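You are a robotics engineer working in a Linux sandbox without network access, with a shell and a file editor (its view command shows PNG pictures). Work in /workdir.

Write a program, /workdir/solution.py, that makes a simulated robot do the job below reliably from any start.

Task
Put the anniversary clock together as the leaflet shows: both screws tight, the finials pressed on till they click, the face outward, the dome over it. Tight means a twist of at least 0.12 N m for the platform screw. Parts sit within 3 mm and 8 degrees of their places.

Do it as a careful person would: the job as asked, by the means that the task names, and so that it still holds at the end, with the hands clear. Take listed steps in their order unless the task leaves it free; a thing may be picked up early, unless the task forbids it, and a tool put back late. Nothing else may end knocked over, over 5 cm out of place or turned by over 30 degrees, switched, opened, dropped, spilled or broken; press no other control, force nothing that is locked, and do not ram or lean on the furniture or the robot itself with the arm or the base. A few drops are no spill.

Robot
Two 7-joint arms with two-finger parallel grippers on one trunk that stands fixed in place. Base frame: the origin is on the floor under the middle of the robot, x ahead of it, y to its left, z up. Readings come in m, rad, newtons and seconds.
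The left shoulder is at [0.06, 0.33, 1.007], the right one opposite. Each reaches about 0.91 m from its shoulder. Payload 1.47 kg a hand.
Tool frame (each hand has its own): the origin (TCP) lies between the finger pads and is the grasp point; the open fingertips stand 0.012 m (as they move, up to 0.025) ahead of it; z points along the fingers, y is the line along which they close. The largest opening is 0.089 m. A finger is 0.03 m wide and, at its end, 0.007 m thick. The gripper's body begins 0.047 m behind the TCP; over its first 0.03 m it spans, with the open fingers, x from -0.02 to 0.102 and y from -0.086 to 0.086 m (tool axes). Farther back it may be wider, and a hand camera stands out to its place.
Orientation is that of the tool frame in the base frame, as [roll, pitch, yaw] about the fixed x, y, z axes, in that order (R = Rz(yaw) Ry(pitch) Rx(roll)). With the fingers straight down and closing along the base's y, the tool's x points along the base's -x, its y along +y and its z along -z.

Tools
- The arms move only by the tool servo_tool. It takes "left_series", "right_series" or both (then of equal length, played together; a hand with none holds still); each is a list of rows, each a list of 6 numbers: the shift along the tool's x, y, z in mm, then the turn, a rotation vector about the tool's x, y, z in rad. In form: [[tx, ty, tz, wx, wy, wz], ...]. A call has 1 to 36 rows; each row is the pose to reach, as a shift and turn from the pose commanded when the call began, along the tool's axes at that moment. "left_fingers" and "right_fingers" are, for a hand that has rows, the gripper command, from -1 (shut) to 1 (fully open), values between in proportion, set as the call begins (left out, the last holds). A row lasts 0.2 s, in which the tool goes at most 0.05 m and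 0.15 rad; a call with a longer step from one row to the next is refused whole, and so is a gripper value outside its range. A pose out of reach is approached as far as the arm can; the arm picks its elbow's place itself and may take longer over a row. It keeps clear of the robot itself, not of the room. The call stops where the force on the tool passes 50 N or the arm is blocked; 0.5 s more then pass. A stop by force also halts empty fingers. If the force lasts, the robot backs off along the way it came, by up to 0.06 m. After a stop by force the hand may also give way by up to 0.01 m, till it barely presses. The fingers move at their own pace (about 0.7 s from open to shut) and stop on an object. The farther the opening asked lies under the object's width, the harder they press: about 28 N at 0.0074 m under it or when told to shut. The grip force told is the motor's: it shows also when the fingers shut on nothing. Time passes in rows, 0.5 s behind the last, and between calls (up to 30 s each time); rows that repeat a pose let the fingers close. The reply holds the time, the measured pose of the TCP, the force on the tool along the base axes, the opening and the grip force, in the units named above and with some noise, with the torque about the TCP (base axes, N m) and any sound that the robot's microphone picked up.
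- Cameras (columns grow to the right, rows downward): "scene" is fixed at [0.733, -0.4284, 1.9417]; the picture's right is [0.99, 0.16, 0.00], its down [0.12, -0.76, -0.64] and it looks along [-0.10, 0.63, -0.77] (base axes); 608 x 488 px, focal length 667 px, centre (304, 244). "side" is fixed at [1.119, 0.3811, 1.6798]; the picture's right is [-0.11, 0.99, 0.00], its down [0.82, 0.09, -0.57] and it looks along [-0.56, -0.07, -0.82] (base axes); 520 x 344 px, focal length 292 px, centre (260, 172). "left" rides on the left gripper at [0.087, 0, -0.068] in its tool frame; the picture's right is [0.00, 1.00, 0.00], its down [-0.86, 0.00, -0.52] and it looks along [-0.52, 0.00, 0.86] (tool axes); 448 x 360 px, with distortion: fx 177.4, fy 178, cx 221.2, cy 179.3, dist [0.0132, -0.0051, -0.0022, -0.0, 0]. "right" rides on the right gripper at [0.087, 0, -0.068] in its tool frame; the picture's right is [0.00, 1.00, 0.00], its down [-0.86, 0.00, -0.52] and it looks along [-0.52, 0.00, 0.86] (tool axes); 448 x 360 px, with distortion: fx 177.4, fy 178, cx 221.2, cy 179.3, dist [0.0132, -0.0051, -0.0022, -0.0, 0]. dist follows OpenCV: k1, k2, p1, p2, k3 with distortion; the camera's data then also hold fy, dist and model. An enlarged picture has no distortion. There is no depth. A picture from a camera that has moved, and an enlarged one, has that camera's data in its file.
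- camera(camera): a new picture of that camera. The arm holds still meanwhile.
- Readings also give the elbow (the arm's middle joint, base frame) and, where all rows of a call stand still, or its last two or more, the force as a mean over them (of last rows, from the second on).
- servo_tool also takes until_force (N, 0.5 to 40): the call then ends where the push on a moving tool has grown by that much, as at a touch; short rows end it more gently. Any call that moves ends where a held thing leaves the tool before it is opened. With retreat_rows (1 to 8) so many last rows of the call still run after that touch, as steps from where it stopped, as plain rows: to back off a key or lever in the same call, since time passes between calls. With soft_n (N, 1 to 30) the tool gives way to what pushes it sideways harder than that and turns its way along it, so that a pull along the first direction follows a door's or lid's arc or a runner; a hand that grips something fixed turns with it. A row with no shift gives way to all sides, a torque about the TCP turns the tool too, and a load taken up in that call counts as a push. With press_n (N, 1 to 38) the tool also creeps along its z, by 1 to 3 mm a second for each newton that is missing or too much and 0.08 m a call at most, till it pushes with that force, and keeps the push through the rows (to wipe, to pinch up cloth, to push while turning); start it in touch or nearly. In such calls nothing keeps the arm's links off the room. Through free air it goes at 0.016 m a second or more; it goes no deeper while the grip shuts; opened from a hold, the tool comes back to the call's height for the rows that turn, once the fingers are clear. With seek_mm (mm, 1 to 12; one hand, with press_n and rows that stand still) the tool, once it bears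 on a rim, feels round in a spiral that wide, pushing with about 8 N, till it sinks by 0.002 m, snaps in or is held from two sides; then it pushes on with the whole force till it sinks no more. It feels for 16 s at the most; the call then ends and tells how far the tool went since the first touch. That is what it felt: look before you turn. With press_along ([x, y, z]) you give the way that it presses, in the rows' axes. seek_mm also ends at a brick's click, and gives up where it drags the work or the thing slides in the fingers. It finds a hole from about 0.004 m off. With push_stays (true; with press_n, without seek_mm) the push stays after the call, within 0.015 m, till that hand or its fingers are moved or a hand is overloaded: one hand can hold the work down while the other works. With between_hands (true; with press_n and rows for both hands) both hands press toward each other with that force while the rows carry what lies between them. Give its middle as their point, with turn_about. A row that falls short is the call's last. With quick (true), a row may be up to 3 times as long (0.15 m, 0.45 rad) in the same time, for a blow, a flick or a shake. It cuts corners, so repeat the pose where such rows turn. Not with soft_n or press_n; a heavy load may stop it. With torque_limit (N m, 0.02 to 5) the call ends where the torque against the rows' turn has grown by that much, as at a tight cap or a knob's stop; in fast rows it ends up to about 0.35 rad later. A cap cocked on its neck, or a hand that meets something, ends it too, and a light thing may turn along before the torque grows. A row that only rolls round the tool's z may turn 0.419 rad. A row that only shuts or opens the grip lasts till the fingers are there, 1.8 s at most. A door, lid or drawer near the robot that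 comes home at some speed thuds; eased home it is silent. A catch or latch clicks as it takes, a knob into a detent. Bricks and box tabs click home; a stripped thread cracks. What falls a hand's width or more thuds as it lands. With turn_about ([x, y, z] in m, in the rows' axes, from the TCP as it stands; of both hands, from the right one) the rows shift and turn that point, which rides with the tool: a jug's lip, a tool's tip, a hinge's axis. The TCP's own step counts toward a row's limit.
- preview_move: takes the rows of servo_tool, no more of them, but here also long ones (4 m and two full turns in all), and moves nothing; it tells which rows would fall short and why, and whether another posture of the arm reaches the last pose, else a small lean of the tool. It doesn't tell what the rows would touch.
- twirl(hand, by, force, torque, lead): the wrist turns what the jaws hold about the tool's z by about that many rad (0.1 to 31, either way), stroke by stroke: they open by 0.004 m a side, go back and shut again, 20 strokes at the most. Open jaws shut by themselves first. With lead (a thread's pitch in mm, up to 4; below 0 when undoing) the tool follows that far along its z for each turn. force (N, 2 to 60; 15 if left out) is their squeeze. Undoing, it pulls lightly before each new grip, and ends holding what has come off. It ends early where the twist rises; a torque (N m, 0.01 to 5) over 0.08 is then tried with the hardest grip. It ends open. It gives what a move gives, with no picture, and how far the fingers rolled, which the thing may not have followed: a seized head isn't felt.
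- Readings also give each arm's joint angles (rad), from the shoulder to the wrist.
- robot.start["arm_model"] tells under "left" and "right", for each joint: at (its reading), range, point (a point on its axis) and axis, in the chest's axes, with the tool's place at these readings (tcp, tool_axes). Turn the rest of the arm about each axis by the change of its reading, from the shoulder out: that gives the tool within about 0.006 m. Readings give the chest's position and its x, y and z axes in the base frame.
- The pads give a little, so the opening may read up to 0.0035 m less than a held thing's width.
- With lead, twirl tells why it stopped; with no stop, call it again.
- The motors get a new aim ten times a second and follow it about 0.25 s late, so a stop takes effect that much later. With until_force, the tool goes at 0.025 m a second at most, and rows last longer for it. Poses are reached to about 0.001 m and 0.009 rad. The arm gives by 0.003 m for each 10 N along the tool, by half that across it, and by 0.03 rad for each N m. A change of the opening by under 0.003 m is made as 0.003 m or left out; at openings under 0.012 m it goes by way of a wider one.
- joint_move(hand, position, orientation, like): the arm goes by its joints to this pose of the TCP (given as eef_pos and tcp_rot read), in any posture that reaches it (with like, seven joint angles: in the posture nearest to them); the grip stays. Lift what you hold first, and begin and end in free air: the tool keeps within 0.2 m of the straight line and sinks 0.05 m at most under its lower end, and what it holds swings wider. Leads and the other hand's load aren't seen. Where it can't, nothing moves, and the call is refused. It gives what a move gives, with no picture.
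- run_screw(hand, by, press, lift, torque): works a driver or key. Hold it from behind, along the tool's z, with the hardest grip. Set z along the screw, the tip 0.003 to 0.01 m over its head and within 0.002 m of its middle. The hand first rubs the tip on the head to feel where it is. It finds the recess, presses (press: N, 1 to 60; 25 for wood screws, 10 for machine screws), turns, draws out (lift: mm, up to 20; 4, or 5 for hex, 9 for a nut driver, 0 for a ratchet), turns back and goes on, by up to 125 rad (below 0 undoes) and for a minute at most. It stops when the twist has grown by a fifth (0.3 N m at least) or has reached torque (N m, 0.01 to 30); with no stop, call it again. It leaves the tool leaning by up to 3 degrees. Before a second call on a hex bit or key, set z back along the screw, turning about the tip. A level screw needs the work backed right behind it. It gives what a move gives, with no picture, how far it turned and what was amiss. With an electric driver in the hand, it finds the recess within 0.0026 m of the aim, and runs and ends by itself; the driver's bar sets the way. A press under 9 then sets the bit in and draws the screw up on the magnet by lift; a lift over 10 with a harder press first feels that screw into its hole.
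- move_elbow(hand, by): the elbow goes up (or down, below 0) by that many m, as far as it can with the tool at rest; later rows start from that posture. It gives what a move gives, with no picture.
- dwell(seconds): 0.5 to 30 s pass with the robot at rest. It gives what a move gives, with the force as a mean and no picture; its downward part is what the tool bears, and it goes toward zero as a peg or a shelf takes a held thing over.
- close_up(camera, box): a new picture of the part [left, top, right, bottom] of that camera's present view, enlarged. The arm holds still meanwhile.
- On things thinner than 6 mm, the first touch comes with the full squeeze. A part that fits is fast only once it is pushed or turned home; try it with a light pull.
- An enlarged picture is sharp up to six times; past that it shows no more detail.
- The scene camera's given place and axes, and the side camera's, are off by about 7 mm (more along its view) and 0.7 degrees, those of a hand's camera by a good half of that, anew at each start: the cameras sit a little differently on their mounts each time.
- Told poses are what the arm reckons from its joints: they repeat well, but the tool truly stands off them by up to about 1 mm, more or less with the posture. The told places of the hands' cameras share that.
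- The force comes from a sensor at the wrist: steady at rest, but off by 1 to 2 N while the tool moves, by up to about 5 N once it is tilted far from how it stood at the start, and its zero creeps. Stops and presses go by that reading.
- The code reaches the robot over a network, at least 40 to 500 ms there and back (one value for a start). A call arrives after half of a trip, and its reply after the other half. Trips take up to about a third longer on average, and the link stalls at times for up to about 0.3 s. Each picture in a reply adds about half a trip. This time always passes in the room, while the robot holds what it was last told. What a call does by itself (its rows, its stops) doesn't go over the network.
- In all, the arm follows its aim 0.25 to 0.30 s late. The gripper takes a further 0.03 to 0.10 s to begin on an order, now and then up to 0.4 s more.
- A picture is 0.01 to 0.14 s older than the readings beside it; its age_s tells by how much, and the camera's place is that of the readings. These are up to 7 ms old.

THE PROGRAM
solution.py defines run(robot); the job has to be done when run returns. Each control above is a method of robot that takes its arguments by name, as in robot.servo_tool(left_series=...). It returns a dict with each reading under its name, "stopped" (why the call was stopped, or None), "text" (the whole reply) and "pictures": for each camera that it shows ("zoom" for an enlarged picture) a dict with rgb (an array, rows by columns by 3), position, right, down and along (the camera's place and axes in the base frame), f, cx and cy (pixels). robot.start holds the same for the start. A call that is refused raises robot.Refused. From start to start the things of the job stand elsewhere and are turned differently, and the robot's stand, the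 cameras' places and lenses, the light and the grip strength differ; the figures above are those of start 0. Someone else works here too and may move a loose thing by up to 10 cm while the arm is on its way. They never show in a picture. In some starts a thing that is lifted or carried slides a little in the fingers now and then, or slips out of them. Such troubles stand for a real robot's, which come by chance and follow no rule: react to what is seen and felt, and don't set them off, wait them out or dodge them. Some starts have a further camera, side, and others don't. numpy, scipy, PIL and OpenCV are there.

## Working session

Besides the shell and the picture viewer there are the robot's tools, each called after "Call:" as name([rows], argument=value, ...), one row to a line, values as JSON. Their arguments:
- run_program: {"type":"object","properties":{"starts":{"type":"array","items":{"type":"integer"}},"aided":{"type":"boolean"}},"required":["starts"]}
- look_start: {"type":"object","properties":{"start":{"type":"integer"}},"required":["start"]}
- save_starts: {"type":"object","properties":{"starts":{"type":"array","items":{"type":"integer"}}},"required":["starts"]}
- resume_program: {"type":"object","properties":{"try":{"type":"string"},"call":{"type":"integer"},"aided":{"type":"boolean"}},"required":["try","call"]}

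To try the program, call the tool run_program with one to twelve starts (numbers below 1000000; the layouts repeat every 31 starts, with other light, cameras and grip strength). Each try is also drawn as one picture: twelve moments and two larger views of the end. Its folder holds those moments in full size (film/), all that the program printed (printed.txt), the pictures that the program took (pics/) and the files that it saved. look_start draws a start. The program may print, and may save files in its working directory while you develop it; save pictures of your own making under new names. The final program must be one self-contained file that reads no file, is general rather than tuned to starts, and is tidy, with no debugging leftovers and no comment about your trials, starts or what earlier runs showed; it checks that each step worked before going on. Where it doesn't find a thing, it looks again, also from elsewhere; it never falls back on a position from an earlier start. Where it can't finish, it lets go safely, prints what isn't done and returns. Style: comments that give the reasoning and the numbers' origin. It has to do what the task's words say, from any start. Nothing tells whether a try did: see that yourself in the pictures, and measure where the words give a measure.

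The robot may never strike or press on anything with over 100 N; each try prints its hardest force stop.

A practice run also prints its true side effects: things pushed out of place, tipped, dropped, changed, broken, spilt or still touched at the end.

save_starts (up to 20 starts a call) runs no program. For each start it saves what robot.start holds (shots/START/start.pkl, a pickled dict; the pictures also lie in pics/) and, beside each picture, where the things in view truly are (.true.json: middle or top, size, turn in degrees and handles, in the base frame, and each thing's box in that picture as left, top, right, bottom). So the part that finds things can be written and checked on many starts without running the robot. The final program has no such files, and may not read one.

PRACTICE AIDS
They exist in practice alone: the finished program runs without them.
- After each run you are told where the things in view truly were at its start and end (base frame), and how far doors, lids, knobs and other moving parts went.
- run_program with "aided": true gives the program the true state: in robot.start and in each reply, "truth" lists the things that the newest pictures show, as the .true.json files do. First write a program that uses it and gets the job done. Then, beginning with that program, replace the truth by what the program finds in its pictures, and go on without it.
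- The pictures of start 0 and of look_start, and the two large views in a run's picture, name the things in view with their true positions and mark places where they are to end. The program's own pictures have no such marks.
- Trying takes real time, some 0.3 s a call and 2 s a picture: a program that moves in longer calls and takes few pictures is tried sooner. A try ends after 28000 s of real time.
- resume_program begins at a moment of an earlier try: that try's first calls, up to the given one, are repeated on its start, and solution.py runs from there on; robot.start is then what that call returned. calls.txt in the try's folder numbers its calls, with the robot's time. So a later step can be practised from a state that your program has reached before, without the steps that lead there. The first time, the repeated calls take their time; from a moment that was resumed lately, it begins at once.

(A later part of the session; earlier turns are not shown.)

```bash
cd /workdir; cat src/i_job.py
```

```text
# ---------------------------------------------------------------- the job

class Seat:
    """Where a part goes on its host, and how far above that place it meets its socket, pin or rod (mm)."""

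    def __init__(self, name, host, place, entry, clear=None):
        self.kind, self.host, self.offset = KINDS[name], host, shift(*np.array(place) * MM)
        self.entry, self.clear = entry * MM, (clear or entry) * MM    # from clear up it can move sideways
        self.thing, self.snug, self.tight = None, False, False


def leaflet_steps():
    platform = PLINTH + PILLAR_HEIGHT
    return [Seat("pendulum", "base", (0, 0, PLINTH), 7),
            *[Seat("weight", "pendulum", (x * ARM_PIN, y * ARM_PIN, ARM_TOP), 13.3)
              for x, y in ((1, 1), (-1, -1), (1, -1), (-1, 1))],
            *[Seat("pillar", "base", (s * ROD, 0, PLINTH), ROD_TOP - PLINTH) for s in SIDES],
            Seat("platform", "base", (0, 0, platform), ROD_TOP - platform),
            *[Seat("screw", "base", (s * ROD, 0, platform + PLATFORM_THICK - SHANK), SHANK) for s in SIDES],
            Seat("movement", "platform", (0, 0, PLATFORM_THICK), 8.3),
            *[Seat("finial", "movement", (s * 17, 2, CASE_TOP), 6.5) for s in SIDES],
            Seat("face", "movement", (0, -13, 3), 18.3),
            Seat("dome", "base", (0, 0, LEDGE), PLINTH - LEDGE, 150)]


def laid_level(thing):
    """The same pose for a round part, spun so that its y axis is level: pads then close level on it too."""
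    T = thing.pose
    if thing.kind.round and abs(T[2, 2]) < 0.9995:
        return frame(T[:3, 3], T[:3, 2], UP)
    return T


class Planner(Scout):
    def __init__(self, robot):
        super().__init__(robot)
        self.seats = leaflet_steps()
        self.screws = [seat for seat in self.seats if seat.kind.name == "screw"]
        self.cradle = None    # how the screwdriver lay on its board
        self.detours = 0      # since a part was last fitted; each makes the next one less welcome

    def host(self, seat):
        return next((other.thing for other in self.seats if other.kind.name == seat.host), self.base)

    def goal(self, seat):
        return self.host(seat).pose @ seat.offset

    def takes(self, arm, thing, grips, skew=0.0):
        """With a skew, the fingers come wider open and turned by that much, and swing the part round as they close."""
        about, poses = shift(*thing.middle), laid_level(thing) @ thing.kind.symmetry
        poses = np.concatenate([about @ turn(z=yaw) @ inv(about) @ poses for yaw in {skew, -skew}])
        spare = OPEN_BY + 1.4 * min(thing.solid.radius, 0.025) * np.sin(skew)
        return Stances(arm, self.room(arm, [thing]), grips, poses, 0.04, spare, 10 * skew)

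    def puts(self, arm, things, seat):
        # From low down the camera sees neither pin nor hole.
        grips = [g for g in seat.kind.grips if not g.point[0] and g.camera_high
                 and (seat.kind.name != "screw" or g.axial and g.width < 0.01)]
        turns = spins(2) if seat.kind.name == "movement" else seat.kind.symmetry
        return Stances(arm, self.room(arm, things), grips, self.goal(seat) @ turns, seat.clear + 0.025, LET_GO_BY)

    def spots(self, thing, arms, away_from):
        """Free, flat places on the table where these arms work at ease, and their costs."""
        world = self.world
        radius = max(lengths(apply(rest, thing.solid.points)[:, :2]).max() for rest in thing.kind.rests)
        # Clear of the walls, and no nearer to the table's edge than the boards are: a round part may roll.
        grid = np.array(list(itertools.product(np.arange(radius - 0.6, 0.6 - radius, 0.01),
                                               np.arange(radius - 0.13, 0.25, 0.01), [0])))
        places, rim = apply(world.centre, grid), ConvexHull(world.top).equations
        places[:, 2] = world.ground(places)
        points = Room(world, [thing]).fine
        room = cKDTree(points[:, :2]).query(places[:, :2])[0] - radius
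        tall = cKDTree(points[points[:, 2] > world.table + 0.05, :2]).query(places[:, :2])[0] - radius
        cost = (10 * np.maximum(0.04 - room, 0) + 8 * np.maximum(0.11 - tall, 0) + 5 * np.maximum(-0.06 - grid[:, 1], 0)
                + 10 * np.maximum(np.abs(grid[:, 0]) - 0.4, 0) + 0.5 * lengths(places - thing.middle))
        cost[(room < 0.006) | ((places[:, :2] @ rim[:, :2].T + rim[:, 2]).max(1) > -radius - 0.02)] = np.inf
        for arm in arms:
            cost += 12 * np.maximum(lengths((places - arm.shoulder)[:, :2]) - 0.62 - 2 * radius, 0)
        for other in away_from:    # and off the side from which a hand comes to it
            near = other.middle + np.outer([0, 0.06, 0.12], unit(self.nearer_arm(other.middle).shoulder - other.middle))
            apart = lengths((places[:, None] - near)[..., :2]).min(1)
            cost += 15 * np.maximum(0.06 + 2 * radius + 0.8 * other.solid.radius - apart, 0)
        if away_from:
            cost[lengths((places - thing.middle)[:, :2]) < 0.05] = np.inf
        chosen = []
        for i in np.argsort(cost):
            if len(chosen) < 6 and np.isfinite(cost[i]) and all(norm(places[i] - places[k]) > 0.035 for k in chosen):
                chosen.append(i)
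        return places[chosen], cost[chosen]

    @staticmethod
    def handier_rests(thing):
        """The ways to set a part down that are no worse than its present one, and their costs."""
        kind, now = thing.kind, thing.kind.nearest_rest(thing.pose)
        rests = [(rest, 2.5 * k) for k, rest in enumerate(kind.rests[:now + 1])]
        # The fingers are 31 mm wide, so a small part that is turned far over hangs clear of the table and is let go there.
        if kind.name == "weight" and now:
            rests += [(raised(kind.rests[0], height * MM), height / 8) for height in (5, 8)]
        if kind.name == "screw" and now == 2:
            # The hand can't turn it all the way, but at under 80 degrees its weight tips it onto shank and flange.
            rests = rests[2:] + [(raised(kind.resting(tilt), height * MM), tilt / 12 + height / 12 - 5)
                                 for tilt in (64, 70, 76) for height in (14, 20, 26, 32)]
        return rests

    def staging_plan(self, arm, thing, fitter, away_from=()):
        """Set the part down in a handier rest, or at least at a handier place."""
        kind, rests, options = thing.kind, self.handier_rests(thing), []
        for place, cost in zip(*self.spots(thing, {arm, fitter}, away_from)):
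            to_fitter = unit((fitter.shoulder - place) * [1, 1, 0])
            for (rest, more), yaw, flip in itertools.product(rests, ROUND, spins(min(len(kind.symmetry), 2))):
                pose = shift(*place) @ yaw @ rest @ flip
                # A part that leans or lies is easiest to take with its top toward the shoulder.
                askew = norm(pose[:2, 2]) - pose[:3, 2] @ to_fitter
                unchanged = angle(pose[:3, 2], thing.pose[:3, 2]) < 0.4 and norm(place - thing.middle) < 0.07
                options.append((pose, cost + more + 0.6 * askew + 4 * unchanged))
        if not options:
            return Plan()
        poses, costs = map(np.array, zip(*options))
        puts, plan = Stances(arm, self.room(arm, [thing]), kind.grips, poses, 0.03, LET_GO_BY, costs), Plan()
        swings = abs(thing.pose[2, 2]) < 0.99 if kind.round else kind.name != "platform"    # that one is too long
        for skew in (0, 0.3, 0.55):
            if plan.cost > costs.min() + 10 * skew + 2 and (not skew or swings):
                plan = cheapest([plan, best_plan(thing, self.takes(arm, thing, kind.grips, skew), puts)])
        return plan

    def plan(self, arms, things, seats):
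        """The next carry. Of like parts the most awkward goes first, while it still has the choice of seats.

        It goes straight to a seat if that is nearly as easy as the seat allows; else it is set down for a better grip.
        """
        puts = {(arm, seat): self.puts(arm, things, seat) for arm in self.arms for seat in seats}
        ideal, plans = cheapest(best_plan(None, put) for put in puts.values()), []
        for thing in things:
            takes = {arm: self.takes(arm, thing, puts[arm, seats[0]].grips) for arm in arms}
            plan = cheapest(best_plan(thing, takes[arm], puts[arm, seat], seat=seat) for arm in arms for seat in seats)
            if ideal.arm and plan.cost > ideal.cost + 2 + self.detours:
                detour = cheapest(self.staging_plan(arm, thing, ideal.arm) for arm in arms)
                detour.cost += ideal.cost + 1
                plan = detour if detour.cost + self.detours < plan.cost else plan
            plans.append(plan)
        plan = max(plans, key=lambda plan: plan.cost if plan.arm else 0)
        self.note("plan", seats[0].kind.name, ideal.arm and ideal.arm.name, ideal.cost, plan.arm and plan.arm.name, plan.cost,
                  "direct" if plan.seat else "staged", plan.grip and to_row(inv(plan.grip.pose)) * 1000)
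        return plan

    def aside_plan(self, arms, thing, wanted):
        """Out of the way of the wanted part above all, and of the clock and the other loose parts."""
        others = [other for other in self.world.parts if not other.host and other is not thing]
        return cheapest(self.staging_plan(arm, thing, arm, [wanted] + others) for arm in arms)

    def hindrance(self, thing, planning, cost):
        """A loose neighbour that, put aside, makes a plan much cheaper; alone if possible, else as the first of several."""
        parts = self.world.parts
        near = sorted((other for other in parts if not other.host and other not in (self.base, thing)),
                      key=lambda other: norm((other.middle - thing.middle)[:2]) - 1.8 * other.solid.radius)[:3]
        asides = [plan for other in near for plan in [self.aside_plan(self.arms, other, thing)] if plan.arm]
        for gone, aside in itertools.product(([], [plan.thing for plan in asides]), asides):
            self.world.parts = [other for other in parts if other not in gone + [aside.thing]]
            self.world.parts.append(part(aside.thing.kind.name, aside.put))
            freed = planning(self.arms, [thing]).cost
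            self.world.parts = parts
            self.note("without", aside.thing.kind.name, len(gone), cost, freed)
            if freed < cost - 3:
                return aside.thing
        return None

    def driver_plan(self, arms, driver):
        """A grip in which the driver can be taken, and given a stroke on each screw that is still to be tightened."""
        grips = [g for g in driver.kind.grips if g.camera_high]
        plan = cheapest(best_plan(driver, self.takes(arm, driver, grips), *[
            Strokes(arm, self.room(arm, [driver]), grips, raised(self.goal(seat), 0.006) @ ROUND, 0.012, 0)
            for seat in self.screws if not seat.tight]) for arm in arms)
        self.note("plan driver", plan.arm and plan.arm.name, plan.cost, plan.grip and to_row(inv(plan.grip.pose)) * 1000)
        return plan

    def stowing_plan(self, arms, driver):
        grips, home = driver.kind.grips, self.world.boards[1].pose @ self.cradle
        return cheapest(best_plan(driver, self.takes(arm, driver, grips),
                                  Stances(arm, self.room(arm, [driver]), grips, home @ ROUND, 0.03, LET_GO_BY))
                        for arm in arms)


class Fitter(Planner):
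    HARD = 7    # a plan's cost from which it has several tight spots

    def take(self, things, planning, clearings=2):
        """Choose a part and a grip, look closely, choose the grip again by what was seen, and pick the part up."""
        if not things:
            raise Trouble("the part is nowhere to be seen")
        first = planning(self.arms, things)
        thing = first.thing or things[0]
        views = self.examine(first.arm or self.nearer_arm(thing.middle), thing)
        if thing.solid is SCREWDRIVER and self.cradle is None:
            self.cradle = inv(self.world.boards[1].pose) @ thing.pose
        plan = planning([first.arm], [thing]) if first.arm else first
        if plan.cost > first.cost + 1 or not plan.arm:
            plan = planning(self.arms, [thing])
        other = clearings and plan.cost > self.HARD and self.hindrance(thing, planning, plan.cost)
        if other:
            aside = self.take([other], lambda arms, _: self.aside_plan(arms, other, thing), 0)
            self.set_down(aside.arm, aside.put)
            return self.take([thing], planning, clearings - 1)
        if not plan.arm:
            raise Trouble(f"no hand can take the {thing.kind.name} as it lies")
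        self.pick(plan, views)
        return plan

    def bring(self, seats):
        """One carry: to one of these like seats, or to a place for a better grip."""
        if len(self.loose(seats[0].kind)) < len(seats) and self.search_seats(seats):
            return
        if seats[0].kind.name == "platform":
            self.sight_rods()
        plan = self.take(self.loose(seats[0].kind), lambda arms, things: self.plan(arms, things, seats))
        if plan.seat:
            self.insert(plan.arm, plan.seat)
            self.detours = 0
        else:
            self.set_down(plan.arm, plan.put)
            self.detours += 1

    def search_seats(self, seats):
        """A part that is missing from the table may have dropped onto its place. Returns whether one sits there well."""
        for seat in seats:
            goal, views = self.goal(seat), []
            thing = part(seat.kind.name, goal)
            for _ in range(2):
                views.append(self.look(self.nearer_arm(thing.middle), thing.middle, thing.solid.radius + 0.004, views))
            thing.pose, share = max((self.refit(thing, views, FREE, 2 * MM, raised(goal, lift))
                                     for lift in np.arange(0, min(seat.entry, 0.012) + 0.003, 0.003)), key=lambda fitted: fitted[1])
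            self.note("on seat", thing, thing.pose, views, share, to_row(inv(goal) @ thing.pose) * 1000)
            if share > 0.55 and all(norm(other.middle - thing.middle) > 0.005 for other in self.loose(seat.kind)):
                self.world.parts.append(thing)
                off = (thing.pose - goal)[:3, 3]
                if (norm(off[:2]) < 1.2 * MM and angle(thing.pose[:3, 2], UP) < 0.1
                        and off[2] < (SHANK + 0.3 if seat in self.screws else 2) * MM):
                    thing.pose, thing.host, seat.thing = goal, self.host(seat), thing
                    return True
        return False

    def glimpse(self, arm, point, radius):
        view = self.snap(arm, point, radius)
        view.hidden_by += [(thing.solid, view.tool @ pose) for thing, pose in filter(None, [arm.held])]
        return view

    def measure_host(self, arm, seat):
        """Fit what this seat is on in the held part's own view, so that the camera's errors cancel."""
        base, host = self.base, self.host(seat)
        if host.solid in (BASE, PENDULUM):    # from higher seats the base is hidden
< truncated lines 250-297 >
...tience in (0.25, 0.3, 0.35, 0.45, 0.6):
            self.move(arm, raised(goal, 0.008), goal, step=0.008)
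            off = apply(arm.pose, ends) - apply(goal, ends)
            self.note("line up", off[0] * 1000)
            if lengths(off[:, :2]).max() < patience * MM:
                break

    def insert(self, arm, seat):
        thing, name, spin = arm.held[0], seat.kind.name, inv(self.goal(seat)) @ arm.plan.put

        def tool(height):
            return shift(*nudge[:2], height) @ self.goal(seat) @ spin @ inv(arm.held[1])

        def look():
            self.in_hand(arm)
            self.measure_host(arm, seat)
            if name in ("screw", "finial"):
                self.aim_at(arm, [seat])

        nudge = np.zeros(3)
        self.travel(arm, tool(seat.clear + 0.025), tool(seat.clear + 0.012))
        if seat.clear > seat.entry:
            look()
            self.line_up(arm, tool(seat.clear + 0.003))
            self.move(arm, tool(seat.entry + 0.012), step=5 * MM, until_force=5)
        # Holes and pins have about 0.6 mm of play; after two misses, places that far aside are tried all round.
        for nudge in [nudge, nudge] + [0.7 * MM * level(k * np.pi / 3) for k in (0, 3, 1, 4, 2, 5)]:
            look()
            self.line_up(arm, tool(seat.entry + 0.003))
            self.feel_hold(arm)
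            if (self.stand if name == "screw" else self.lower)(arm, seat, tool):
                break
            self.move(arm, raised(arm.aim, seat.entry + 0.012 - self.short_by(arm, tool)), step=0.008)
        else:
            self.move(arm, tool(seat.clear + 0.025), step=0.015)
            raise Trouble(f"the {name} does not go onto its place")
        self.let_go(arm)
        thing.pose, thing.host, seat.thing = self.goal(seat) @ spin, self.host(seat), thing
        if name != "screw":
            self.confirm(arm, seat)

    @staticmethod
    def short_by(arm, tool):
        return arm.pose[2, 3] - tool(0)[2, 3]

    def lower(self, arm, seat, tool):
        """Down onto the seat: gently, then firmly enough for a chamfer to guide the part, then feeling round.

        A part that is well on its pin or in its socket counts as put on: let go, it finds its own way down,
        while lifting it again would pull out what it is stuck on.
        """
        well_on, touched = max(seat.entry - 0.004, 1.5 * MM), False
        for force in (4, 9):
            poses = [arm.aim]
            for height, step in ((seat.entry - 0.004, 1.2 * MM), (0.002, 5 * MM), (-0.004 - 0.0003 * force, MM)):
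                if height < self.short_by(arm, tool) - MM:
                    poses += between(poses[-1], tool(height), step)
            touched = bool(arm.play(poses[1:], until_force=force)) or touched
            self.note("lowered", touched, (arm.pose[:3, 3] - tool(0)[:3, 3]) * 1000, arm.reading("force"))
            # After a touch the arm gives way a little, so a seated part reads up to 1.5 mm high.
            if self.short_by(arm, tool) < min(well_on, 2.2 * MM):
                return touched
            if seat.kind.name == "platform":    # a firm push on one end would only tilt it between the pads
                return False
        if self.short_by(arm, tool) > well_on:
            why = arm.play([arm.aim] * 2, press_n=8, seek_mm=2, press_along=[float(v) for v in -arm.pose[2, :3]])
            self.note("sought", why, (arm.pose[:3, 3] - tool(0)[:3, 3]) * 1000, arm.reading("force"))
        return self.short_by(arm, tool) < well_on

    def press_home(self, seat):
        """Press on the finial's point with the end of a finger, harder and harder, till it clicks."""
        point = np.array([0, 0, FINIAL.high[2]])
        grips = [Grip(shift(*point) @ turn(y=np.pi + lean) @ shift(0, s * FINGER_END, -fingertip(0)), point, 0, 8 * abs(lean))
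                 for lean in (0, 0.1, -0.1, 0.2, -0.2) for s in SIDES]
        plan = cheapest(best_plan(None, Stances(arm, self.room(arm, [seat.thing]), grips, self.goal(seat) @ ROUND, 0.012, 0))
                        for arm in self.arms)
        if not plan.arm:
            raise Trouble("no hand reaches the finial")
        arm, spin = plan.arm, inv(self.goal(seat)) @ plan.put

        def tool(height):
            return raised(self.goal(seat) @ spin @ plan.grip.pose, height)

        self.travel(arm, tool(0.02), tool(0.012), opening=0)
        self.measure_host(arm, seat)
        self.move(arm, tool(0.012), tool(0.008), step=0.004)
        arm.go(tool(-0.003), step=MM, until_force=3)
        self.note("touched", plan.cost, (arm.pose[:3, 3] - tool(0)[:3, 3]) * 1000, arm.reading("force"), arm.opening)
        for force in (8, 14, 20, 26, 32, 38, None):
            if self.link.heard("click") or self.short_by(arm, tool) < -3 * MM:
                break
            if force:
                arm.play([arm.aim] * 5, press_n=force, push_stays=True, press_along=[float(v) for v in -arm.pose[2, :3]])
            else:    # past what press_n allows: the arm gives 3 mm for each 10 N
                arm.go(raised(arm.aim, -0.0135), step=MM)
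            self.note("pressed", force, (arm.pose[:3, 3] - tool(0)[:3, 3]) * 1000, arm.reading("force"), self.link.reply["text"][-150:])
        seat.snug = self.link.heard("click")
        self.move(arm, raised(arm.aim, 0.006), raised(arm.aim, 0.025), step=0.006)
        self.confirm(arm, seat)

    def confirm(self, arm, seat):
        """See that the part has come to sit in its place; if not, it counts as loose again."""
        thing, views = seat.thing, []
        for prior in (belief([0.001, 0.001, 0.001, 0.02, 0.02, 0.03]), FREE, FREE):
            views.append(self.look(arm, thing.middle, thing.solid.radius, views) if views
                         else self.snap(arm, thing.middle, thing.solid.radius + 0.008))
            pose, share = self.refit(thing, views, prior, 2 * MM)
            off, tilt = norm(apply(pose, thing.solid.middle) - thing.middle), angle(pose[:3, 2], thing.pose[:3, 2])
            self.note("confirm", thing, pose, views[-1:], share, to_row(inv(thing.pose) @ pose) * 1000)
            if share > 0.4 and off < 2.2 * MM and (tilt < 0.06 or thing.solid is WEIGHT) and (
                    thing.solid is not PLATFORM or all(self.sight_mark(arm, screw) is not None for screw in self.screws)):
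                return
        thing.pose, thing.host, seat.thing = pose, None, None
        if share < 0.4:
            raise Trouble(f"the {seat.kind.name} has not stayed in its place")

    # ------------------------------------------------------------ the screws

    def stand(self, arm, seat, tool):
        """Stand the screw in the mouth of its rod; it goes in by a millimetre or so, and must then be turned."""
        touched = arm.go(tool(-0.001), step=0.8 * MM, until_force=3)
        self.note("stood", bool(touched), (arm.pose[:3, 3] - tool(0)[:3, 3]) * 1000, arm.reading("force"))
        return touched and self.short_by(arm, tool) < SHANK * MM + 1.2 * MM

    def run_down(self, seat):
        """Turn the screw with the fingertips till its flange meets the platform."""
        top, along = apply(self.goal(seat), [0, 0, SHANK * MM]), self.goal(seat)[:3, 0]
        arm, T = min(((arm, frame(top, -UP, s * along)) for arm in self.arms for s in SIDES),
                     key=lambda pair: pair[0].strain(raised(pair[1], 0.04), 1) + norm(pair[0].pose[:3, 3] - top))

        def tool(height, opening):
            return raised(T, height + fingertip(opening))

        # The head's straight flank is only 2 mm high, so the tips first feel for the platform beside it.
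        self.travel(arm, tool(0.03, 0.018), tool(0.012, 0.018), opening=0.018)
        self.move(arm, tool(0.004, 0.018), step=0.004)
        why = arm.go(tool(-0.003, 0.018), step=0.8 * MM, until_force=2)
        floor = (arm.pose[:3, 3] - tool(0, arm.opening)[:3, 3])[2]
        self.note("platform at", bool(why), floor * 1000, arm.opening, arm.reading("force"))
        self.move(arm, tool(floor + 0.01, 0.009), tool(floor + 0.0034, 0.009), step=0.004)
        arm.grip(0)
        self.note("head", arm.opening, (arm.pose[:3, 3] - tool(floor, arm.opening)[:3, 3]) * 1000, arm.reading("force"))
        if abs(arm.opening - 0.009) > 1.5 * MM:
            seat.thing.host = seat.thing = None
            raise Trouble("the screw does not stand in its hole")
        for _ in range(7):
            why = arm.use("twirl", hand=arm.name, by=2 * np.pi, lead=0.8, force=20, torque=0.05)
            self.note("twirled", why, arm.opening, (arm.pose[:3, 3] - tool(floor, 0.009)[:3, 3]) * 1000, arm.twist(arm.pose))
            if why:
                break
        arm.grip(0.018)
        self.move(arm, raised(arm.aim, 0.01), raised(arm.aim, 0.04), step=0.015)
        seat.snug = bool(why)

    def tighten(self):
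        plan = self.take(self.loose(KINDS["screwdriver"]), lambda arms, things: self.driver_plan(arms, things[0]))
        for seat, start in zip([seat for seat in self.screws if not seat.tight], plan.poses[1:]):
            self.drive(plan.arm, seat, start)
        self.set_down(plan.arm, plan.taken)

    def stowed(self):
        home = self.world.boards[1].pose @ self.cradle
        return any(norm(driver.middle - apply(home, driver.solid.middle)) < 0.015
                   and angle(driver.pose[:3, 2], home[:3, 2]) < 0.25 for driver in self.loose(KINDS["screwdriver"]))

    def stow(self):
        plan = self.take(self.loose(KINDS["screwdriver"]), lambda arms, things: self.stowing_plan(arms, things[0]))
        self.set_down(plan.arm, plan.put)

    def sight_blade(self, arm):
        """The handle can only have swung between the pads; the blade itself shows best by how much."""
        prior = belief([1e-4, 1e-4, 1e-4, 0.005, 0.04, 1e-3], self.pads(arm))
        driver, before = arm.held
        view = self.snap(arm, apply(arm.pose @ before, BLADE.middle), 0.015)
        pose, share = fit(BLADE, view.tool @ before, [view], prior, reach=2 * MM)
        self.note("blade", Thing(BLADE, pose), pose, [view], share, (pose - view.tool @ before)[:3, 3] * 1000)
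        if share < 0.35:
            raise Trouble("the driver's blade is not where it should be")
        arm.held = driver, inv(view.tool) @ pose

    def load_on_tip(self, arm, readings):
        """Force and torque at the driver's tip in the tool's axes, in which the sensor's bias stays the same."""
        loads = []
        for k in range(readings):
            if k:
                self.link.call("dwell", seconds=0.5)
            force, torque = (arm.reading(key) @ arm.pose[:3, :3] for key in ("force", "ft_torque"))
            loads.append(np.r_[force, torque - np.cross(arm.held[1][:3, 3], force)])
        return np.mean(loads, axis=0)

    def drive(self, arm, seat, start):
        spin = inv(raised(self.goal(seat), 0.006)) @ start

        def tool(height):
            return raised(self.goal(seat) @ spin @ inv(arm.held[1]), SCREW.high[2] + height)

        def twist(readings):
            return (self.load_on_tip(arm, readings) - zero)[3:] @ arm.held[1][:3, 2]

        self.travel(arm, tool(0.03), tool(0.012))
        self.in_hand(arm)
        self.measure_host(arm, seat)
        for _ in range(6):
            for _ in range(2):
                self.move(arm, tool(0.012))
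                self.sight_blade(arm)
            self.aim_at(arm, [seat])
            self.line_up(arm, tool(0.003))
            zero = self.load_on_tip(arm, 5)
            arm.go(tool(-0.006), step=MM, until_force=4)
            down, tip = [float(v) for v in -arm.pose[2, :3]], [float(v) for v in arm.held[1][:3, 3]]
            for k in range(15):
                off = apply(arm.pose, tip) - apply(self.goal(seat), [0, 0, SCREW.high[2]])
                self.note("stroke", k, off * 1000, twist(1))
                if norm(off[:2]) > 2.5 * MM or off[2] < -5 * MM:
                    break
                rows = [[0, 0, 0] + [v * a for v in down] for a in (0.04, 0.08, 0.12)]
                arm.use("servo_tool", **{f"{arm.name}_series": rows}, press_n=9, press_along=down, turn_about=tip,
                        push_stays=True)
                seat.tight = twist(1) > 0.2 and twist(4) > 0.25
                if seat.tight:
                    break
            self.note("stroked", seat.tight, twist(1))
            self.move(arm, raised(arm.aim, 0.006), raised(arm.aim, 0.016), step=0.004)
            if seat.tight:
                return
        raise Trouble("the screw does not get tight")


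class Job(Fitter):
    TRIES = 9    # for each step; a part may need three carries even when nothing goes wrong

    def undone(self):
        """What is still to do, in the leaflet's order: (words, action)."""
        for name, like in itertools.groupby(self.seats, lambda seat: seat.kind.name):
            like = list(like)
            free = [seat for seat in like if not seat.thing]
            for number, seat in enumerate(like, 1):
                if seat.thing and not seat.snug and name == "screw":
                    yield f"run down screw {number}", functools.partial(self.run_down, seat)
                if seat.thing and not seat.snug and name == "finial":
                    yield f"press finial {number} home", functools.partial(self.press_home, seat)
            if free:
                yield f"fit the {name} ({len(free)} to go)", functools.partial(self.bring, free)
            if name == "screw" and not all(screw.tight for screw in self.screws):
                yield "tighten the screws", self.tighten
        if self.cradle is not None and not self.stowed():
            yield "put the screwdriver back", self.stow

    def work(self):
        """After any trouble the hands are freed and the table is surveyed anew; if it goes on, from other sides."""
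        tries, troubles, surveyed = collections.Counter(), 0, False
        for words, action in iter(lambda: next(self.undone(), None), None):
            tries[words] += 1
            if tries[words] > self.TRIES:
                return
            self.note("step", words)
            try:
                if not self.world:
                    self.glance()
                if not surveyed:
                    self.survey(afresh=troubles > 1)
                    surveyed = True
                action()
                troubles = 0
            except Trouble as trouble:
                print(f"While trying to {words}: {trouble}.")
                troubles, surveyed = troubles + 1, False
                if self.world:
                    self.free_hands()

    def finish(self):
        if self.world:
            self.free_hands()
            for arm in self.arms:
                with contextlib.suppress(Trouble):
                    self.park(arm)
        left = [words for words, _ in self.undone()]
        print("Not done: " + "; ".join(left) + "." if left else "The clock is put together.")


def run(robot):
    job = Job(robot)
    try:
        job.work()
    finally:
        job.finish()
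```

```bash
cd /workdir; sed -n 245,302p src/i_job.py; cat src/e_arm.py
```

```text
    def measure_host(self, arm, seat):
        """Fit what this seat is on in the held part's own view, so that the camera's errors cancel."""
        base, host = self.base, self.host(seat)
        if host.solid in (BASE, PENDULUM):    # from higher seats the base is hidden
            # Only its rods tell how the round base is turned, and the pillars hide them.
            bare = not any(other.thing for other in self.seats if other.kind.name == "pillar")
            self.follow(arm, base, [0, 0, 0.035], 0.085, [0.002, 0.002, 2e-4, 1e-3, 1e-3, 0.02 if bare else 5e-4])
        if host is not base:
            doubt = [6e-4, 6e-4, 2e-4, 0.003, 0.003, 0.06] if host.solid is PENDULUM else [0.001, 0.001, 2e-4, 0.003, 0.003, 0.02]
            self.follow(arm, host, host.solid.middle * [1, 1, 0.7], host.solid.radius * 0.85, doubt)

    def follow(self, arm, thing, place, radius, doubt):
        view = self.glimpse(arm, apply(thing.pose, place), radius)
        pose, share = self.refit(thing, [view], belief(doubt), 2.5 * MM)
        self.note("host", thing, pose, [view], share, to_row(inv(thing.pose) @ pose) * 1000)
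        if share < 0.27:
            raise Trouble(f"the {thing.kind.name} is not where it was")
        self.world.shift_with_load(thing, pose)

    def sight_mark(self, arm, seat):
        """By how much a seat's pin, its rod's end or the screw in that is off its believed place; None if it doesn't show."""
        solid, guess = FINIAL_PIN if seat.kind.name == "finial" else SCREW if seat.snug else ROD_END, self.goal(seat)
        view = self.glimpse(arm, apply(guess, solid.middle), 0.015)
        prior = belief([0.002, 0.002, 1e-5, 1e-4, 1e-4, 1e-4])
        pose, share = max((fit(solid, shift(x, y) @ guess, [view], prior, reach=1.5 * MM)
                           for x in (0, -0.002, 0.002) for y in (0, -0.002, 0.002)), key=lambda fitted: fitted[1])
        self.note("mark", Thing(solid, guess), pose, [view], share, (pose - guess)[:3, 3] * 1000)
        return (pose - guess)[:3, 3] if share > 0.5 else None

    def aim_at(self, arm, seats):
        """Correct the clock's place by a close look at one rod or pin, and its turn too by a look at both rods."""
        offs = [self.sight_mark(arm, seat) for seat in seats]
        if any(off is None for off in offs):
            raise Trouble(f"the {seats[0].kind.name}'s place is not where it was")
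        across = (self.goal(seats[-1]) - self.goal(seats[0]))[:3, 3]
        yaw = np.cross(across, offs[-1] - offs[0])[2] / (2 * ROD * MM) ** 2
        self.world.shift_with_load(self.base, shift(*np.mean(offs, axis=0)) @ self.base.pose @ turn(z=yaw))

    def sight_rods(self):
        """With an empty hand right over the clock, both rods show between the fingers."""
        top = apply(self.base.pose, [0, 0, ROD_TOP * MM + 0.04])
        arm, T = min(((arm, frame(top, -UP, s * self.base.pose[:3, 0])) for arm in self.arms for s in SIDES),
                     key=lambda pair: pair[0].strain(pair[1], 1) + norm(pair[0].pose[:3, 3] - top))
        self.travel(arm, T, opening=FULL_OPENING)
        self.measure_host(arm, self.screws[0])
        self.aim_at(arm, self.screws)

    def line_up(self, arm, goal):
        """Come straight down to a pose. The joints stick by up to 0.7 mm, but hardly sideways after such a move."""
        thing, pose = arm.held
        ends = apply(pose, [(s * ROD * MM * (thing.solid is PLATFORM), 0, 0) for s in SIDES])
        for patience in (0.25, 0.3, 0.35, 0.45, 0.6):
            self.move(arm, raised(goal, 0.008), goal, step=0.008)
            off = apply(arm.pose, ends) - apply(goal, ends)
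            self.note("line up", off[0] * 1000)
            if lengths(off[:, :2]).max() < patience * MM:
                break
# ---------------------------------------------------------------- the arms

UPPER_ARM, FOREARM = 0.298, 0.351
ARM_SPAN = 0.636    # shoulder to wrist with the elbow nearly straight (0.649 at the very most)
STRAIGHT_ELBOW = 0.58   # the fourth joint's angle 3 mm short of that
WRIST_LIMIT = 2.85  # the last joint stops a little short of half a turn to each side
STICK = 0.3 * MM    # scatter of the tool round its commanded place, as the joints stick


class Trouble(Exception):
    """A step did not work; the caller looks again and tries anew."""


def cross(a, b):
    return np.stack([a[..., 1] * b[..., 2] - a[..., 2] * b[..., 1], a[..., 2] * b[..., 0] - a[..., 0] * b[..., 2],
                     a[..., 0] * b[..., 1] - a[..., 1] * b[..., 0]], -1)


def lengths(v):
    return np.sqrt((v * v).sum(-1))


def between(A, B, step):
    """Poses along the straight way from A to B, at most that far and 0.13 rad apart."""
    row = to_row(inv(A) @ B)
    n = int(max(norm(row[:3]) / step, norm(row[3:]) / 0.13)) + 1
    return [A @ from_row(row * k / n) for k in range(1, n + 1)]


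class Arm:
    def __init__(self, link, name):
        self.link, self.name, self.eye = link, name, Eye()
        self.shoulder = np.array(link.reply["chest position"]) + [0.06, 0.33 if name == "left" else -0.33, 0]
        self.held = None    # (thing, its pose in the tool frame)
        self.plan = None    # by which it was taken
        self.rear = 0.035   # how far the elbow may go behind the shoulder
        self.aim, self.doubt = self.pose, STICK ** 2
        self.model = {key: np.array(value, float) for key, value in link.robot.start["arm_model"][name].items()}
        self.chest = shift(*link.reply["chest position"])

    def reading(self, key):
        return np.array(self.link.reply[f"{self.name}_{key}"], float)

    @property
    def pose(self):
        T = shift(*self.reading("eef_pos"))
        T[:3, :3] = Rotation.from_euler("xyz", self.reading("tcp_rot")).as_matrix()
        return T

    @property
    def opening(self):
        return float(np.clip(self.reading("gripper_width"), 0, FULL_OPENING))

    # The wrist's last two axes cross 247 mm behind the TCP, and the forearm ends 76 mm aside from there.
    def wrist(self, T):
        z = T[..., :3, 2]
        hub = T[..., :3, 3] - 0.247 * z
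        aside = hub - self.shoulder
        aside = aside - z * (aside * z).sum(-1, keepdims=True)
        return hub - 0.076 * aside / np.maximum(lengths(aside), 1e-6)[..., None]

    def neutral_x(self, position, z):
        """Where the tool's x points with the last joint at zero: away from the shoulder, swung along with z."""
        out = (position - 0.247 * z - self.shoulder) * [1, 1, 0]
        out = out / lengths(out)[..., None]
        return out - (z - UP) * ((out * z).sum(-1) / np.maximum(1 - z[..., 2], 1e-6))[..., None]

    def twist(self, T):
        z, x = T[..., :3, 2], T[..., :3, 0]
        u = self.neutral_x(T[..., :3, 3], z)
        return np.arctan2((cross(u, x) * z).sum(-1), (u * x).sum(-1))

    def strain(self, T, slack=0):
        """How awkward each pose is for this arm; infinite where it can't be taken.

        Plans keep off the limits; slack (up to 1) gives that margin back, for poses that came out a little off.
        """
        wrist, twist = self.wrist(T), np.abs(self.twist(T))
        span, out = lengths(wrist - self.shoulder), lengths((wrist - self.shoulder)[..., :2])
        inward = -(T[..., :2, 2] * (wrist - self.shoulder)[..., :2]).sum(-1) / out
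        # The room behind the robot is out of sight and may be tight, so the elbow stays over the robot's own stand.
        bend = np.arccos(np.clip((UPPER_ARM ** 2 + span ** 2 - FOREARM ** 2) / (2 * UPPER_ARM * span), -1, 1))
        back = -UPPER_ARM * np.cos(np.arctan2((wrist - self.shoulder)[..., 2], out) + bend)
        possible = ((span < ARM_SPAN + 0.008 * slack) & (out > 0.19 - 0.02 * slack) & (twist < WRIST_LIMIT + 0.1 * slack)
                    & (inward < 0.8 + 0.1 * slack) & (T[..., 2, 2] < 0.1 + 0.1 * slack) & (back < self.rear + 0.03 * slack))
        return np.where(possible, np.maximum(span - 0.6, 0) * 12 + 0.08 * twist + np.maximum(twist - 2.3, 0)
                        + np.maximum(0.26 - out, 0) * 10 + np.maximum(inward, 0), np.inf)

    def posed(self, position, z, twist):
        position, z = np.asarray(position, float), unit(z)
        return frame(position, z, self.neutral_x(position, z)) @ turn(z=twist)

    def chain(self, joints):
        """The tool's pose at these joint angles, and a point and the direction of each joint's axis."""
        T, points, axes = self.chest, [], []
        for point, axis, angle_from_model in zip(self.model["point"], self.model["axis"], joints - self.model["at"]):
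            points.append(apply(T, point))
            axes.append(T[:3, :3] @ axis)
            T = T @ shift(*point) @ turn(*unit(axis) * angle_from_model) @ shift(*-point)
        x, _, z = self.model["tool_axes"]
        return T @ frame(self.model["tcp"], z, x), np.array(points), np.array(axes)

    def solve(self, T, joints, pulls=(0, 0, 0)):
        """The least change of the joints that gives a pose, which is how rows are followed; None if it is out of reach.

        Each pull is a step that also draws the elbow up, the forearm's roll to zero and all joints off their limits.
        """
        low, high = self.model["range"].T
        low = np.where(np.arange(7) == 3, STRAIGHT_ELBOW, low)
        margin = np.minimum(np.minimum(joints - low, high - joints) - 0.02, 0.1 if any(pulls) else 0.03)
        for pull in pulls:
            tool, points, axes = self.chain(joints)
            error = np.r_[T[:3, 3] - tool[:3, 3], 0.3 * to_row(T @ inv(tool))[3:]]
            J = np.vstack([cross(axes, tool[:3, 3] - points).T, 0.3 * axes.T])
            wish = 3 * (np.clip(joints, low + 0.3, high - 0.3) - joints) - joints * [0, 0, 0.3, 0, 0.5, 0, 0]
            wish[:3] += 9 * cross(axes[:3], points[3] - points[:3])[:, 2]
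            wish *= pull
            step = wish + J.T @ np.linalg.solve(J @ J.T + 1e-4 * np.eye(6), error - J @ wish)
            joints = joints + step / max(norm(step) / 0.4, 1)
        return joints if norm(error) < 3 * MM and (np.minimum(joints - low, high - joints) > margin).all() else None

    def posture(self, T):
        """The handiest joint angles for a pose, or None."""
        out = self.wrist(T) - self.shoulder
        lean = np.arctan2(T[:3, 2] @ unit(out * [1, 1, 0]), -T[2, 2])
        mirror = self.model["axis"][0, 2]
        guess = np.array([mirror * azimuth(out), 0.5, 0, 1.8, 0, 0.8 - lean, mirror * self.twist(T)])
        return self.solve(T, guess, [0.55] * 26 + [0.2] * 2 + [0] * 3)

    def swing_to(self, joints):
        T = self.chain(joints)[0]
        why = self.use("joint_move", hand=self.name, position=T[:3, 3].tolist(), like=joints.tolist(),
                       orientation=Rotation.from_matrix(T[:3, :3]).as_euler("xyz").tolist())
        if why:
            raise Trouble(f"the {self.name} arm stopped: {why}")

    def play(self, poses, opening=None, **options):
        """Go through the poses. Returns why the arm stopped short, or None.

        Rows count from the commanded pose, which isn't told. The tool scatters round it, so it is carried
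        on from call to call and drawn toward each reading: the more, the longer the way that led there.
        """
        poses = list(poses)
        if opening is not None:
            options[f"{self.name}_fingers"] = float(np.clip(2 * opening / FULL_OPENING - 1, -1, 1))
        while poses:
            here, doubt, rows = inv(self.aim), self.doubt, []
            while poses and len(rows) < 36:
                row = to_row(here @ poses[0])
                rows.append([float(v) for v in row * [1000, 1000, 1000, 1, 1, 1]])
                last = poses.pop(0)
            why = self.use("servo_tool", **{f"{self.name}_series": rows}, **options)
            if why:
                return why
            off = to_row(inv(last) @ self.pose)
            if "press_n" not in options and norm(off[:3]) < 3 * MM:
                doubt += (0.003 * norm((here @ last)[:3, 3])) ** 2 + 1e-8
                trust = doubt / (doubt + STICK ** 2)
                self.aim, self.doubt = last @ from_row(off * np.repeat([trust, 0.35], 3)), (1 - trust) * doubt
        return None

    def use(self, tool, **arguments):
        why = self.link.call(tool, **arguments)
        self.aim, self.doubt = self.pose, STICK ** 2
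        if self.held and "left the tool" in (why or ""):
            thing, self.held = self.held[0], None
            raise Trouble(f"the {thing.kind.name} slipped out of the {self.name} hand")
        return why

    def go(self, *stations, opening=None, step=0.04, **options):
        poses = [self.aim]
        for T in stations:
            poses += between(poses[-1], T, step)
        return self.play(poses[1:] + poses[-1:], opening, **options)

    def grip(self, opening):
        self.play([self.aim], opening)


class Link:
    """The robot, and the newest readings that it gave."""

    def __init__(self, robot):
        self.robot, self.reply = robot, robot.start

    def call(self, tool, **arguments):
        """Run a tool that moves; returns why it ended early, or None."""
        try:
            self.reply = getattr(self.robot, tool)(**arguments)
        except self.robot.Refused as refusal:
            raise Trouble(f"{tool} was refused: {refusal}")
        return self.reply["stopped"] or next((key for key in self.reply if "out of reach" in key), None)

    def heard(self, sound):
        return sound in str(self.reply.get("heard"))
```

```bash
cd /workdir; cat dev/dbg.py; cat dev/build.py; cat dev/lg.sh; cat dev/off.py; ls runs/045_start1/*.pkl | grep '/s0' | tail; ls runs/045_start0/s0* | tail -4; ls runs/045_start14/s0* | tail -4; ls runs/045_start12/s0* | tail -4
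```

```text
import pickle, time, traceback
np.set_printoptions(suppress=True, linewidth=200, precision=2)
NAMES={'clock base':'base','pendulum':'pendulum','pendulum weight':'weight','pillar':'pillar','platform':'platform','clock movement':'movement','clock face':'face','clear dome':'dome','platform screw':'screw','finial':'finial','stubby screwdriver':'screwdriver'}
def overlay(view,items,others=()):
    im=view.rgb[:,:,::-1].copy()
    for solid,T in items:
        pl,n,wi,wo=outline(view,solid,T,others,4)
        for p,w in zip(view.project(apply(T,pl)),wi):
            cv2.circle(im,(int(round(p[0]*16)),int(round(p[1]*16))),8,(255,0,255) if w==BRASS else (0,0,255),-1,cv2.LINE_AA,4)
    return im
LOG=open('log.txt','a') if not globals().get('OFFLINE') else None
def log(*a):
    if LOG: print(*a,file=LOG,flush=True)
    elif globals().get('VERBOSE',1): print(*a)
QL=[]
class Counted:
    def __init__(s,r): s.r=r; s.n=globals().get('CALL0',0); s.start=r.start; s.Refused=r.Refused; s.truth=r.start.get('truth'); s.last=r.start
    def __getattr__(s,k):
        f=getattr(s.r,k)
        def g(**a):
            s.n+=1; out=f(**a)
            if out.get('truth'): s.truth=out['truth']
            if k=='joint_move':
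                h=a['hand']; d=np.array(out[h+'_joint angles'])-a['like']; log('   #%d jm'%s.n,h,'dt %.1f'%(out['t']-s.last['t']),'dq %.2f'%np.abs(np.array(a['like'])-s.last[h+'_joint angles']).max(),'dp %.2f'%norm(np.array(a['position'])-s.last[h+'_eef_pos']),'miss %.2f %.1f'%(norm(d),1000*norm(np.array(a['position'])-out[h+'_eef_pos'])),np.array(a['like']).round(1),out['stopped'] or '',out.get('heard') or '')
            elif k not in('close_up','servo_tool','camera','dwell'): log('   #%d'%s.n,k,a,'->',{q:v for q,v in out.items() if not q.startswith(('left','right','chest','text','pictures','truth'))})
            elif out.get('heard') or (out.get('stopped') and 'until_force' not in a): log('   #%d'%s.n,k,'heard',out.get('heard'),'stopped',out.get('stopped'))
            if any('out of reach' in q for q in out) or 'blocked' in str(out.get('stopped')):
                h=a.get('hand') or ('left' if 'left_series' in a else 'right')
                log('   #%d SHORT'%s.n,h,'pos',out[h+'_eef_pos'],'rot',out[h+'_tcp_rot'],'q',out[h+'_joint angles'],'elbow',out[h+'_elbow'],'rows',len(a.get(h+'_series',[])),np.round(a.get(h+'_series',[[0]])[-1],2),'from',s.last[h+'_eef_pos'],s.last[h+'_tcp_rot'],s.last[h+'_joint angles'])
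            if k in('servo_tool','joint_move','twirl','move_elbow'):
                h=a.get('hand') or ('left' if 'left_series' in a else 'right')
                QL.append((s.n,h,k,a.get(h+'_series'),*[[r[h+'_'+x] for x in('eef_pos','tcp_rot','joint angles','elbow')] for r in(s.last,out)]))
                if len(QL)%20==0: pickle.dump(QL,open('q.pkl','wb'))
            if 'left_eef_pos' in out: s.last=out
            return out
        return g
class Noting:
    def dump(self,f,v,**k): pickle.dump(dict(rgb=v.rgb,f=v.f,c=v.centre,told=v.told,off=v.eye.offset,red=v.eye.table_red,arm=[x.name for x in self.arms if x.eye is v.eye][0],w=[x.opening for x in self.arms if x.eye is v.eye][0],world=self.state(),**k),open(f+'.pkl','wb'))
    def note(self,tag,*a):
        if tag=='survey':
            for k,v in enumerate(a[0]):
                cv2.imwrite('n%04d_pan%d.jpg'%(self.robot.n,k),overlay(v,[t.placed for t in self.world.things]))
                if globals().get('KEEP'): self.dump('n%04d_pan%d'%(self.robot.n,k),v)
            a=['table %.4f'%self.world.table]+['\n      %s %s t%.0f'%(p.kind.name,(p.middle*1000).round(0),np.degrees(angle(p.pose[:3,2],UP))) for p in self.world.parts if not p.host]
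        if tag=='step' and self.base and LOG: self.save(''.join(c for c in a[0].replace('fit the','').replace('to go','') if c.isalnum()))
        if len(a)>=3 and isinstance(a[0],Thing):
            th,T,views=a[:3]; nm=th.kind.name if th.kind else 'bit'
            others=self.world.near(th.middle,th.solid.radius+.06,[th]+[x.held[0] for x in self.arms if x.held]) if th.kind else ()
            for k,v in enumerate(views):
                f='n%04d_%s_%s%d'%(self.robot.n,tag.replace(' ',''),nm,k)
                cv2.imwrite(f+'.jpg',overlay(v,[(th.solid,T)],others))
                if globals().get('KEEP'): self.dump(f,v,T=T,T0=th.pose,name=nm,held=[(x.held[0].kind.name,x.held[1]) for x in self.arms if x.held])
            a=(nm,(apply(T,th.solid.middle)*1000).round(1),'tilt %.1f'%np.degrees(angle(T[:3,2],UP)))+a[3:]
        log('#%d t=%.0f'%(self.robot.n,self.link.reply['t']),tag,*[round(float(x),4) if isinstance(x,float) else x for x in a])
    def free_hands(self):
        import sys
        if sys.exc_info()[1]: log('TROUBLE',sys.exc_info()[1],[f.name for f in traceback.extract_tb(sys.exc_info()[2])]); self.ntroubles=getattr(self,'ntroubles',0)+1
        super().free_hands()
        if getattr(self,'ntroubles',0)>=globals().get('MAXT',99): self.TRIES=0
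    def state(self):
        P=self.world.parts; W=self.world
        return dict(n=self.robot.n,table=W.table,top=W.top,boards=[b.pose for b in W.boards],scenery=[b.pose for b in W.scenery],parts=[(p.kind.name,p.pose,P.index(p.host) if p.host else None) for p in P],
          seats=[(P.index(s.thing) if s.thing else None,s.snug,s.tight) for s in self.seats],cradle=self.cradle,eyes=[(a.eye.offset,a.eye.table_red) for a in self.arms],
          lens={h:{k:self.lens[h][k] for k in('f','cx','cy')} for h in HANDS},arm_model=self.robot.start['arm_model'],reply={k:v for k,v in self.link.reply.items() if k not in('pictures','text','truth','arm_model')})
    def save(self,name): pickle.dump(self.state(),open('s%04d_%s.pkl'%(self.robot.n,name),'wb'))
    def restore(self,s):
        W=self.world=World(s['table']); W.top=s['top']; W.boards=[Thing(b,T) for b,T in zip((LEFT_BOARD,RIGHT_BOARD),s['boards'])]; W.scenery=[Thing(LEAFLET,T) for T in s['scenery']]
        P=W.parts=[part(n,T) for n,T,h in s['parts']]
        for p,(n,T,h) in zip(P,s['parts']): p.host=None if h is None else P[h]
        for q,(i,a,b) in zip(self.seats,s['seats']): q.thing=None if i is None else P[i]; q.snug,q.tight=a,b
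        self.base=next(p for p in P if p.kind.name=='base'); self.cradle=s['cradle']; self.vantages={k:[] for k in range(3)}
        for a,(o,g) in zip(self.arms,s['eyes']): a.eye.offset,a.eye.table_red=o,g
        self.restored=True; self.allow_elbows()
    def survey(self,afresh=False):
        if getattr(self,'restored',False): self.restored=False
        else: super().survey(afresh)
class Dev(Noting,Job): pass
def begin(cls,robot):
    r=Counted(robot); s=pickle.loads(STATE) if 'STATE' in globals() else None
    if s: r.n=globals().get("CALL0",s["n"]); r.start=dict(r.start); r.start['arm_model']=s['arm_model']; r.start['pictures']={h:dict(s['lens'][h],rgb=np.zeros((360,448,3),np.uint8)) for h in HANDS}
    j=cls(r); j.seats=[q for q in j.seats if q.kind.name not in globals().get('SKIP',())]
    if s: j.restore(s)
    return j
def run(robot):
    t0=time.time(); j=begin(Dev,robot)
    try: j.work()
    except Exception: print(traceback.format_exc()[-200:]); log(traceback.format_exc())
    try: j.finish()
    except Exception: log(traceback.format_exc())
    pickle.dump(QL,open('q.pkl','wb')); print('calls',j.robot.n,'t %.0f real %.0f'%(j.link.reply['t'],time.time()-t0))
import glob,sys,pickle,base64
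src=''.join(open(f).read() for f in sorted(glob.glob('/workdir/src/*.py'))).rstrip()+'\n'
for f in sys.argv[1:]:
    if f.endswith('.pkl'): src+='\nimport pickle,base64\nSTATE=base64.b64decode(%r)\n'%base64.b64encode(open(f,'rb').read())
    elif '=' in f: src+='\n'+f+'\n'
    else: src+='\n\n'+open(f).read()
compile(src,'solution.py','exec'); open('/workdir/solution.py','w').write(src); print(len(src.splitlines()),'lines')
#!/bin/bash
# lg.sh run from to : compact log between call numbers
python3 - "$@" <<'P'
import sys,re
on=False; a,b=int(sys.argv[2]),int(sys.argv[3]); skip=sys.argv[4] if len(sys.argv)>4 else 'line up|^      | jm '
for l in open('/workdir/runs/%s/log.txt'%sys.argv[1]):
    m=re.match(r'\s*#(\d+)',l)
    if m: on=a<=int(m.group(1))<=b
    if on and not re.search(skip,l):
        l=re.sub(r'\s+',' ',l).replace('[ ','[').replace(' ]',']'); l=re.sub(r' t=\d+','',l); l=re.sub(r'(\.\d\d)\d+',r'\1',l) if 'SHORT' not in l else l
        print(l[:420 if 'SHORT' in l else 190])
P
OFFLINE=1
exec(open('/workdir/dev/tools.py').read()); load(); exec(open('/workdir/dev/dbg.py').read().replace('def overlay','def overlay2').replace('overlay(v','overlay2(v'))
class FakeRobot:
    """goes wherever it is told; no contacts"""
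    Refused=RuntimeError
    def __init__(s,start=1,reply=None):
        s.start=pk('/workdir/shots/%d/start.pkl'%start); s.start.update(reply or {}); s.n=0; s.r={k:v for k,v in s.start.items() if k!='pictures'}; s.r['stopped']=None; s.rows=0
    def pose(s,h):
        T=shift(*s.r[h+'_eef_pos']); T[:3,:3]=Rotation.from_euler('xyz',s.r[h+'_tcp_rot']).as_matrix(); return T
    def servo_tool(s,**a):
        s.n+=1; s.r=dict(s.r)
        for h in HANDS:
            if h+'_series' in a:
                rows=np.array(a[h+'_series']); assert 1<=len(rows)<=36; s.rows+=len(rows); P=[np.eye(4)]+[from_row(r*[MM,MM,MM,1,1,1]) for r in rows]
                for A,B in zip(P,P[1:]): d=to_row(inv(A)@B); assert norm(d[:3])<.05 and norm(d[3:])<.15,d
                T=s.pose(h)@P[-1]; s.r[h+'_eef_pos']=T[:3,3]; s.r[h+'_tcp_rot']=Rotation.from_matrix(T[:3,:3]).as_euler('xyz')
                arm=s.arms[HANDS.index(h)]; q=np.array(s.r[h+'_joint angles']); T0=T@inv(P[-1])
                for X in P[1:]:
                    q=arm.solve(T0@X,q); assert q is not None,'row out of reach'
                s.r[h+'_joint angles']=q; s.r[h+'_elbow']=arm.chain(q)[1][3]
                if h+'_fingers' in a: s.r[h+'_gripper_width']=.0445*(1+a[h+'_fingers'])
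        return s.r
    def joint_move(s,hand,position,orientation,like):
        s.n+=1; s.r=dict(s.r); s.r.update({hand+'_eef_pos':position,hand+'_tcp_rot':orientation,hand+'_joint angles':like,hand+'_elbow':s.arms[HANDS.index(hand)].chain(np.array(like))[1][3]}); return s.r
def offline(f=None,start=1,cls=None):
    s=None
    if f: s=pk(glob.glob(f)[0]) if isinstance(f,str) else f; s=s.get('world',s)
    j=(cls or Dev)(FakeRobot(start,s and s['reply']))
    j.robot.arms=j.arms
    if s: j.restore(s); j.restored=False
    return j
def saved_view(j,f):
    d=pk(f); v=loadview(f,j.arms[HANDS.index(d['arm'])].eye); v.hidden_by=[(fingers(d['w']),v.tool)]; return v
runs/045_start1/s0144_pillar1.pkl
runs/045_start1/s0176_platform1.pkl
runs/045_start1/s0251_movement1.pkl
runs/045_start1/s0286_finial2.pkl
runs/045_start1/s0312_finial2.pkl
runs/045_start1/s0408_finial2.pkl
runs/045_start1/s0626_finial2.pkl
runs/045_start1/s0767_finial2.pkl
runs/045_start1/s0944_finial2.pkl
runs/045_start0/s0423_finial2.pkl
runs/045_start0/s0658_finial2.pkl
runs/045_start0/s0777_finial2.pkl
runs/045_start0/s0811_finial2.pkl
runs/045_start14/s0281_finial2.pkl
runs/045_start14/s0317_finial2.pkl
runs/045_start14/s0456_finial2.pkl
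runs/045_start14/s0544_finial2.pkl
runs/045_start12/s0260_finial2.pkl
runs/045_start12/s0283_finial2.pkl
runs/045_start12/s0420_finial2.pkl
runs/045_start12/s0561_finial2.pkl
```

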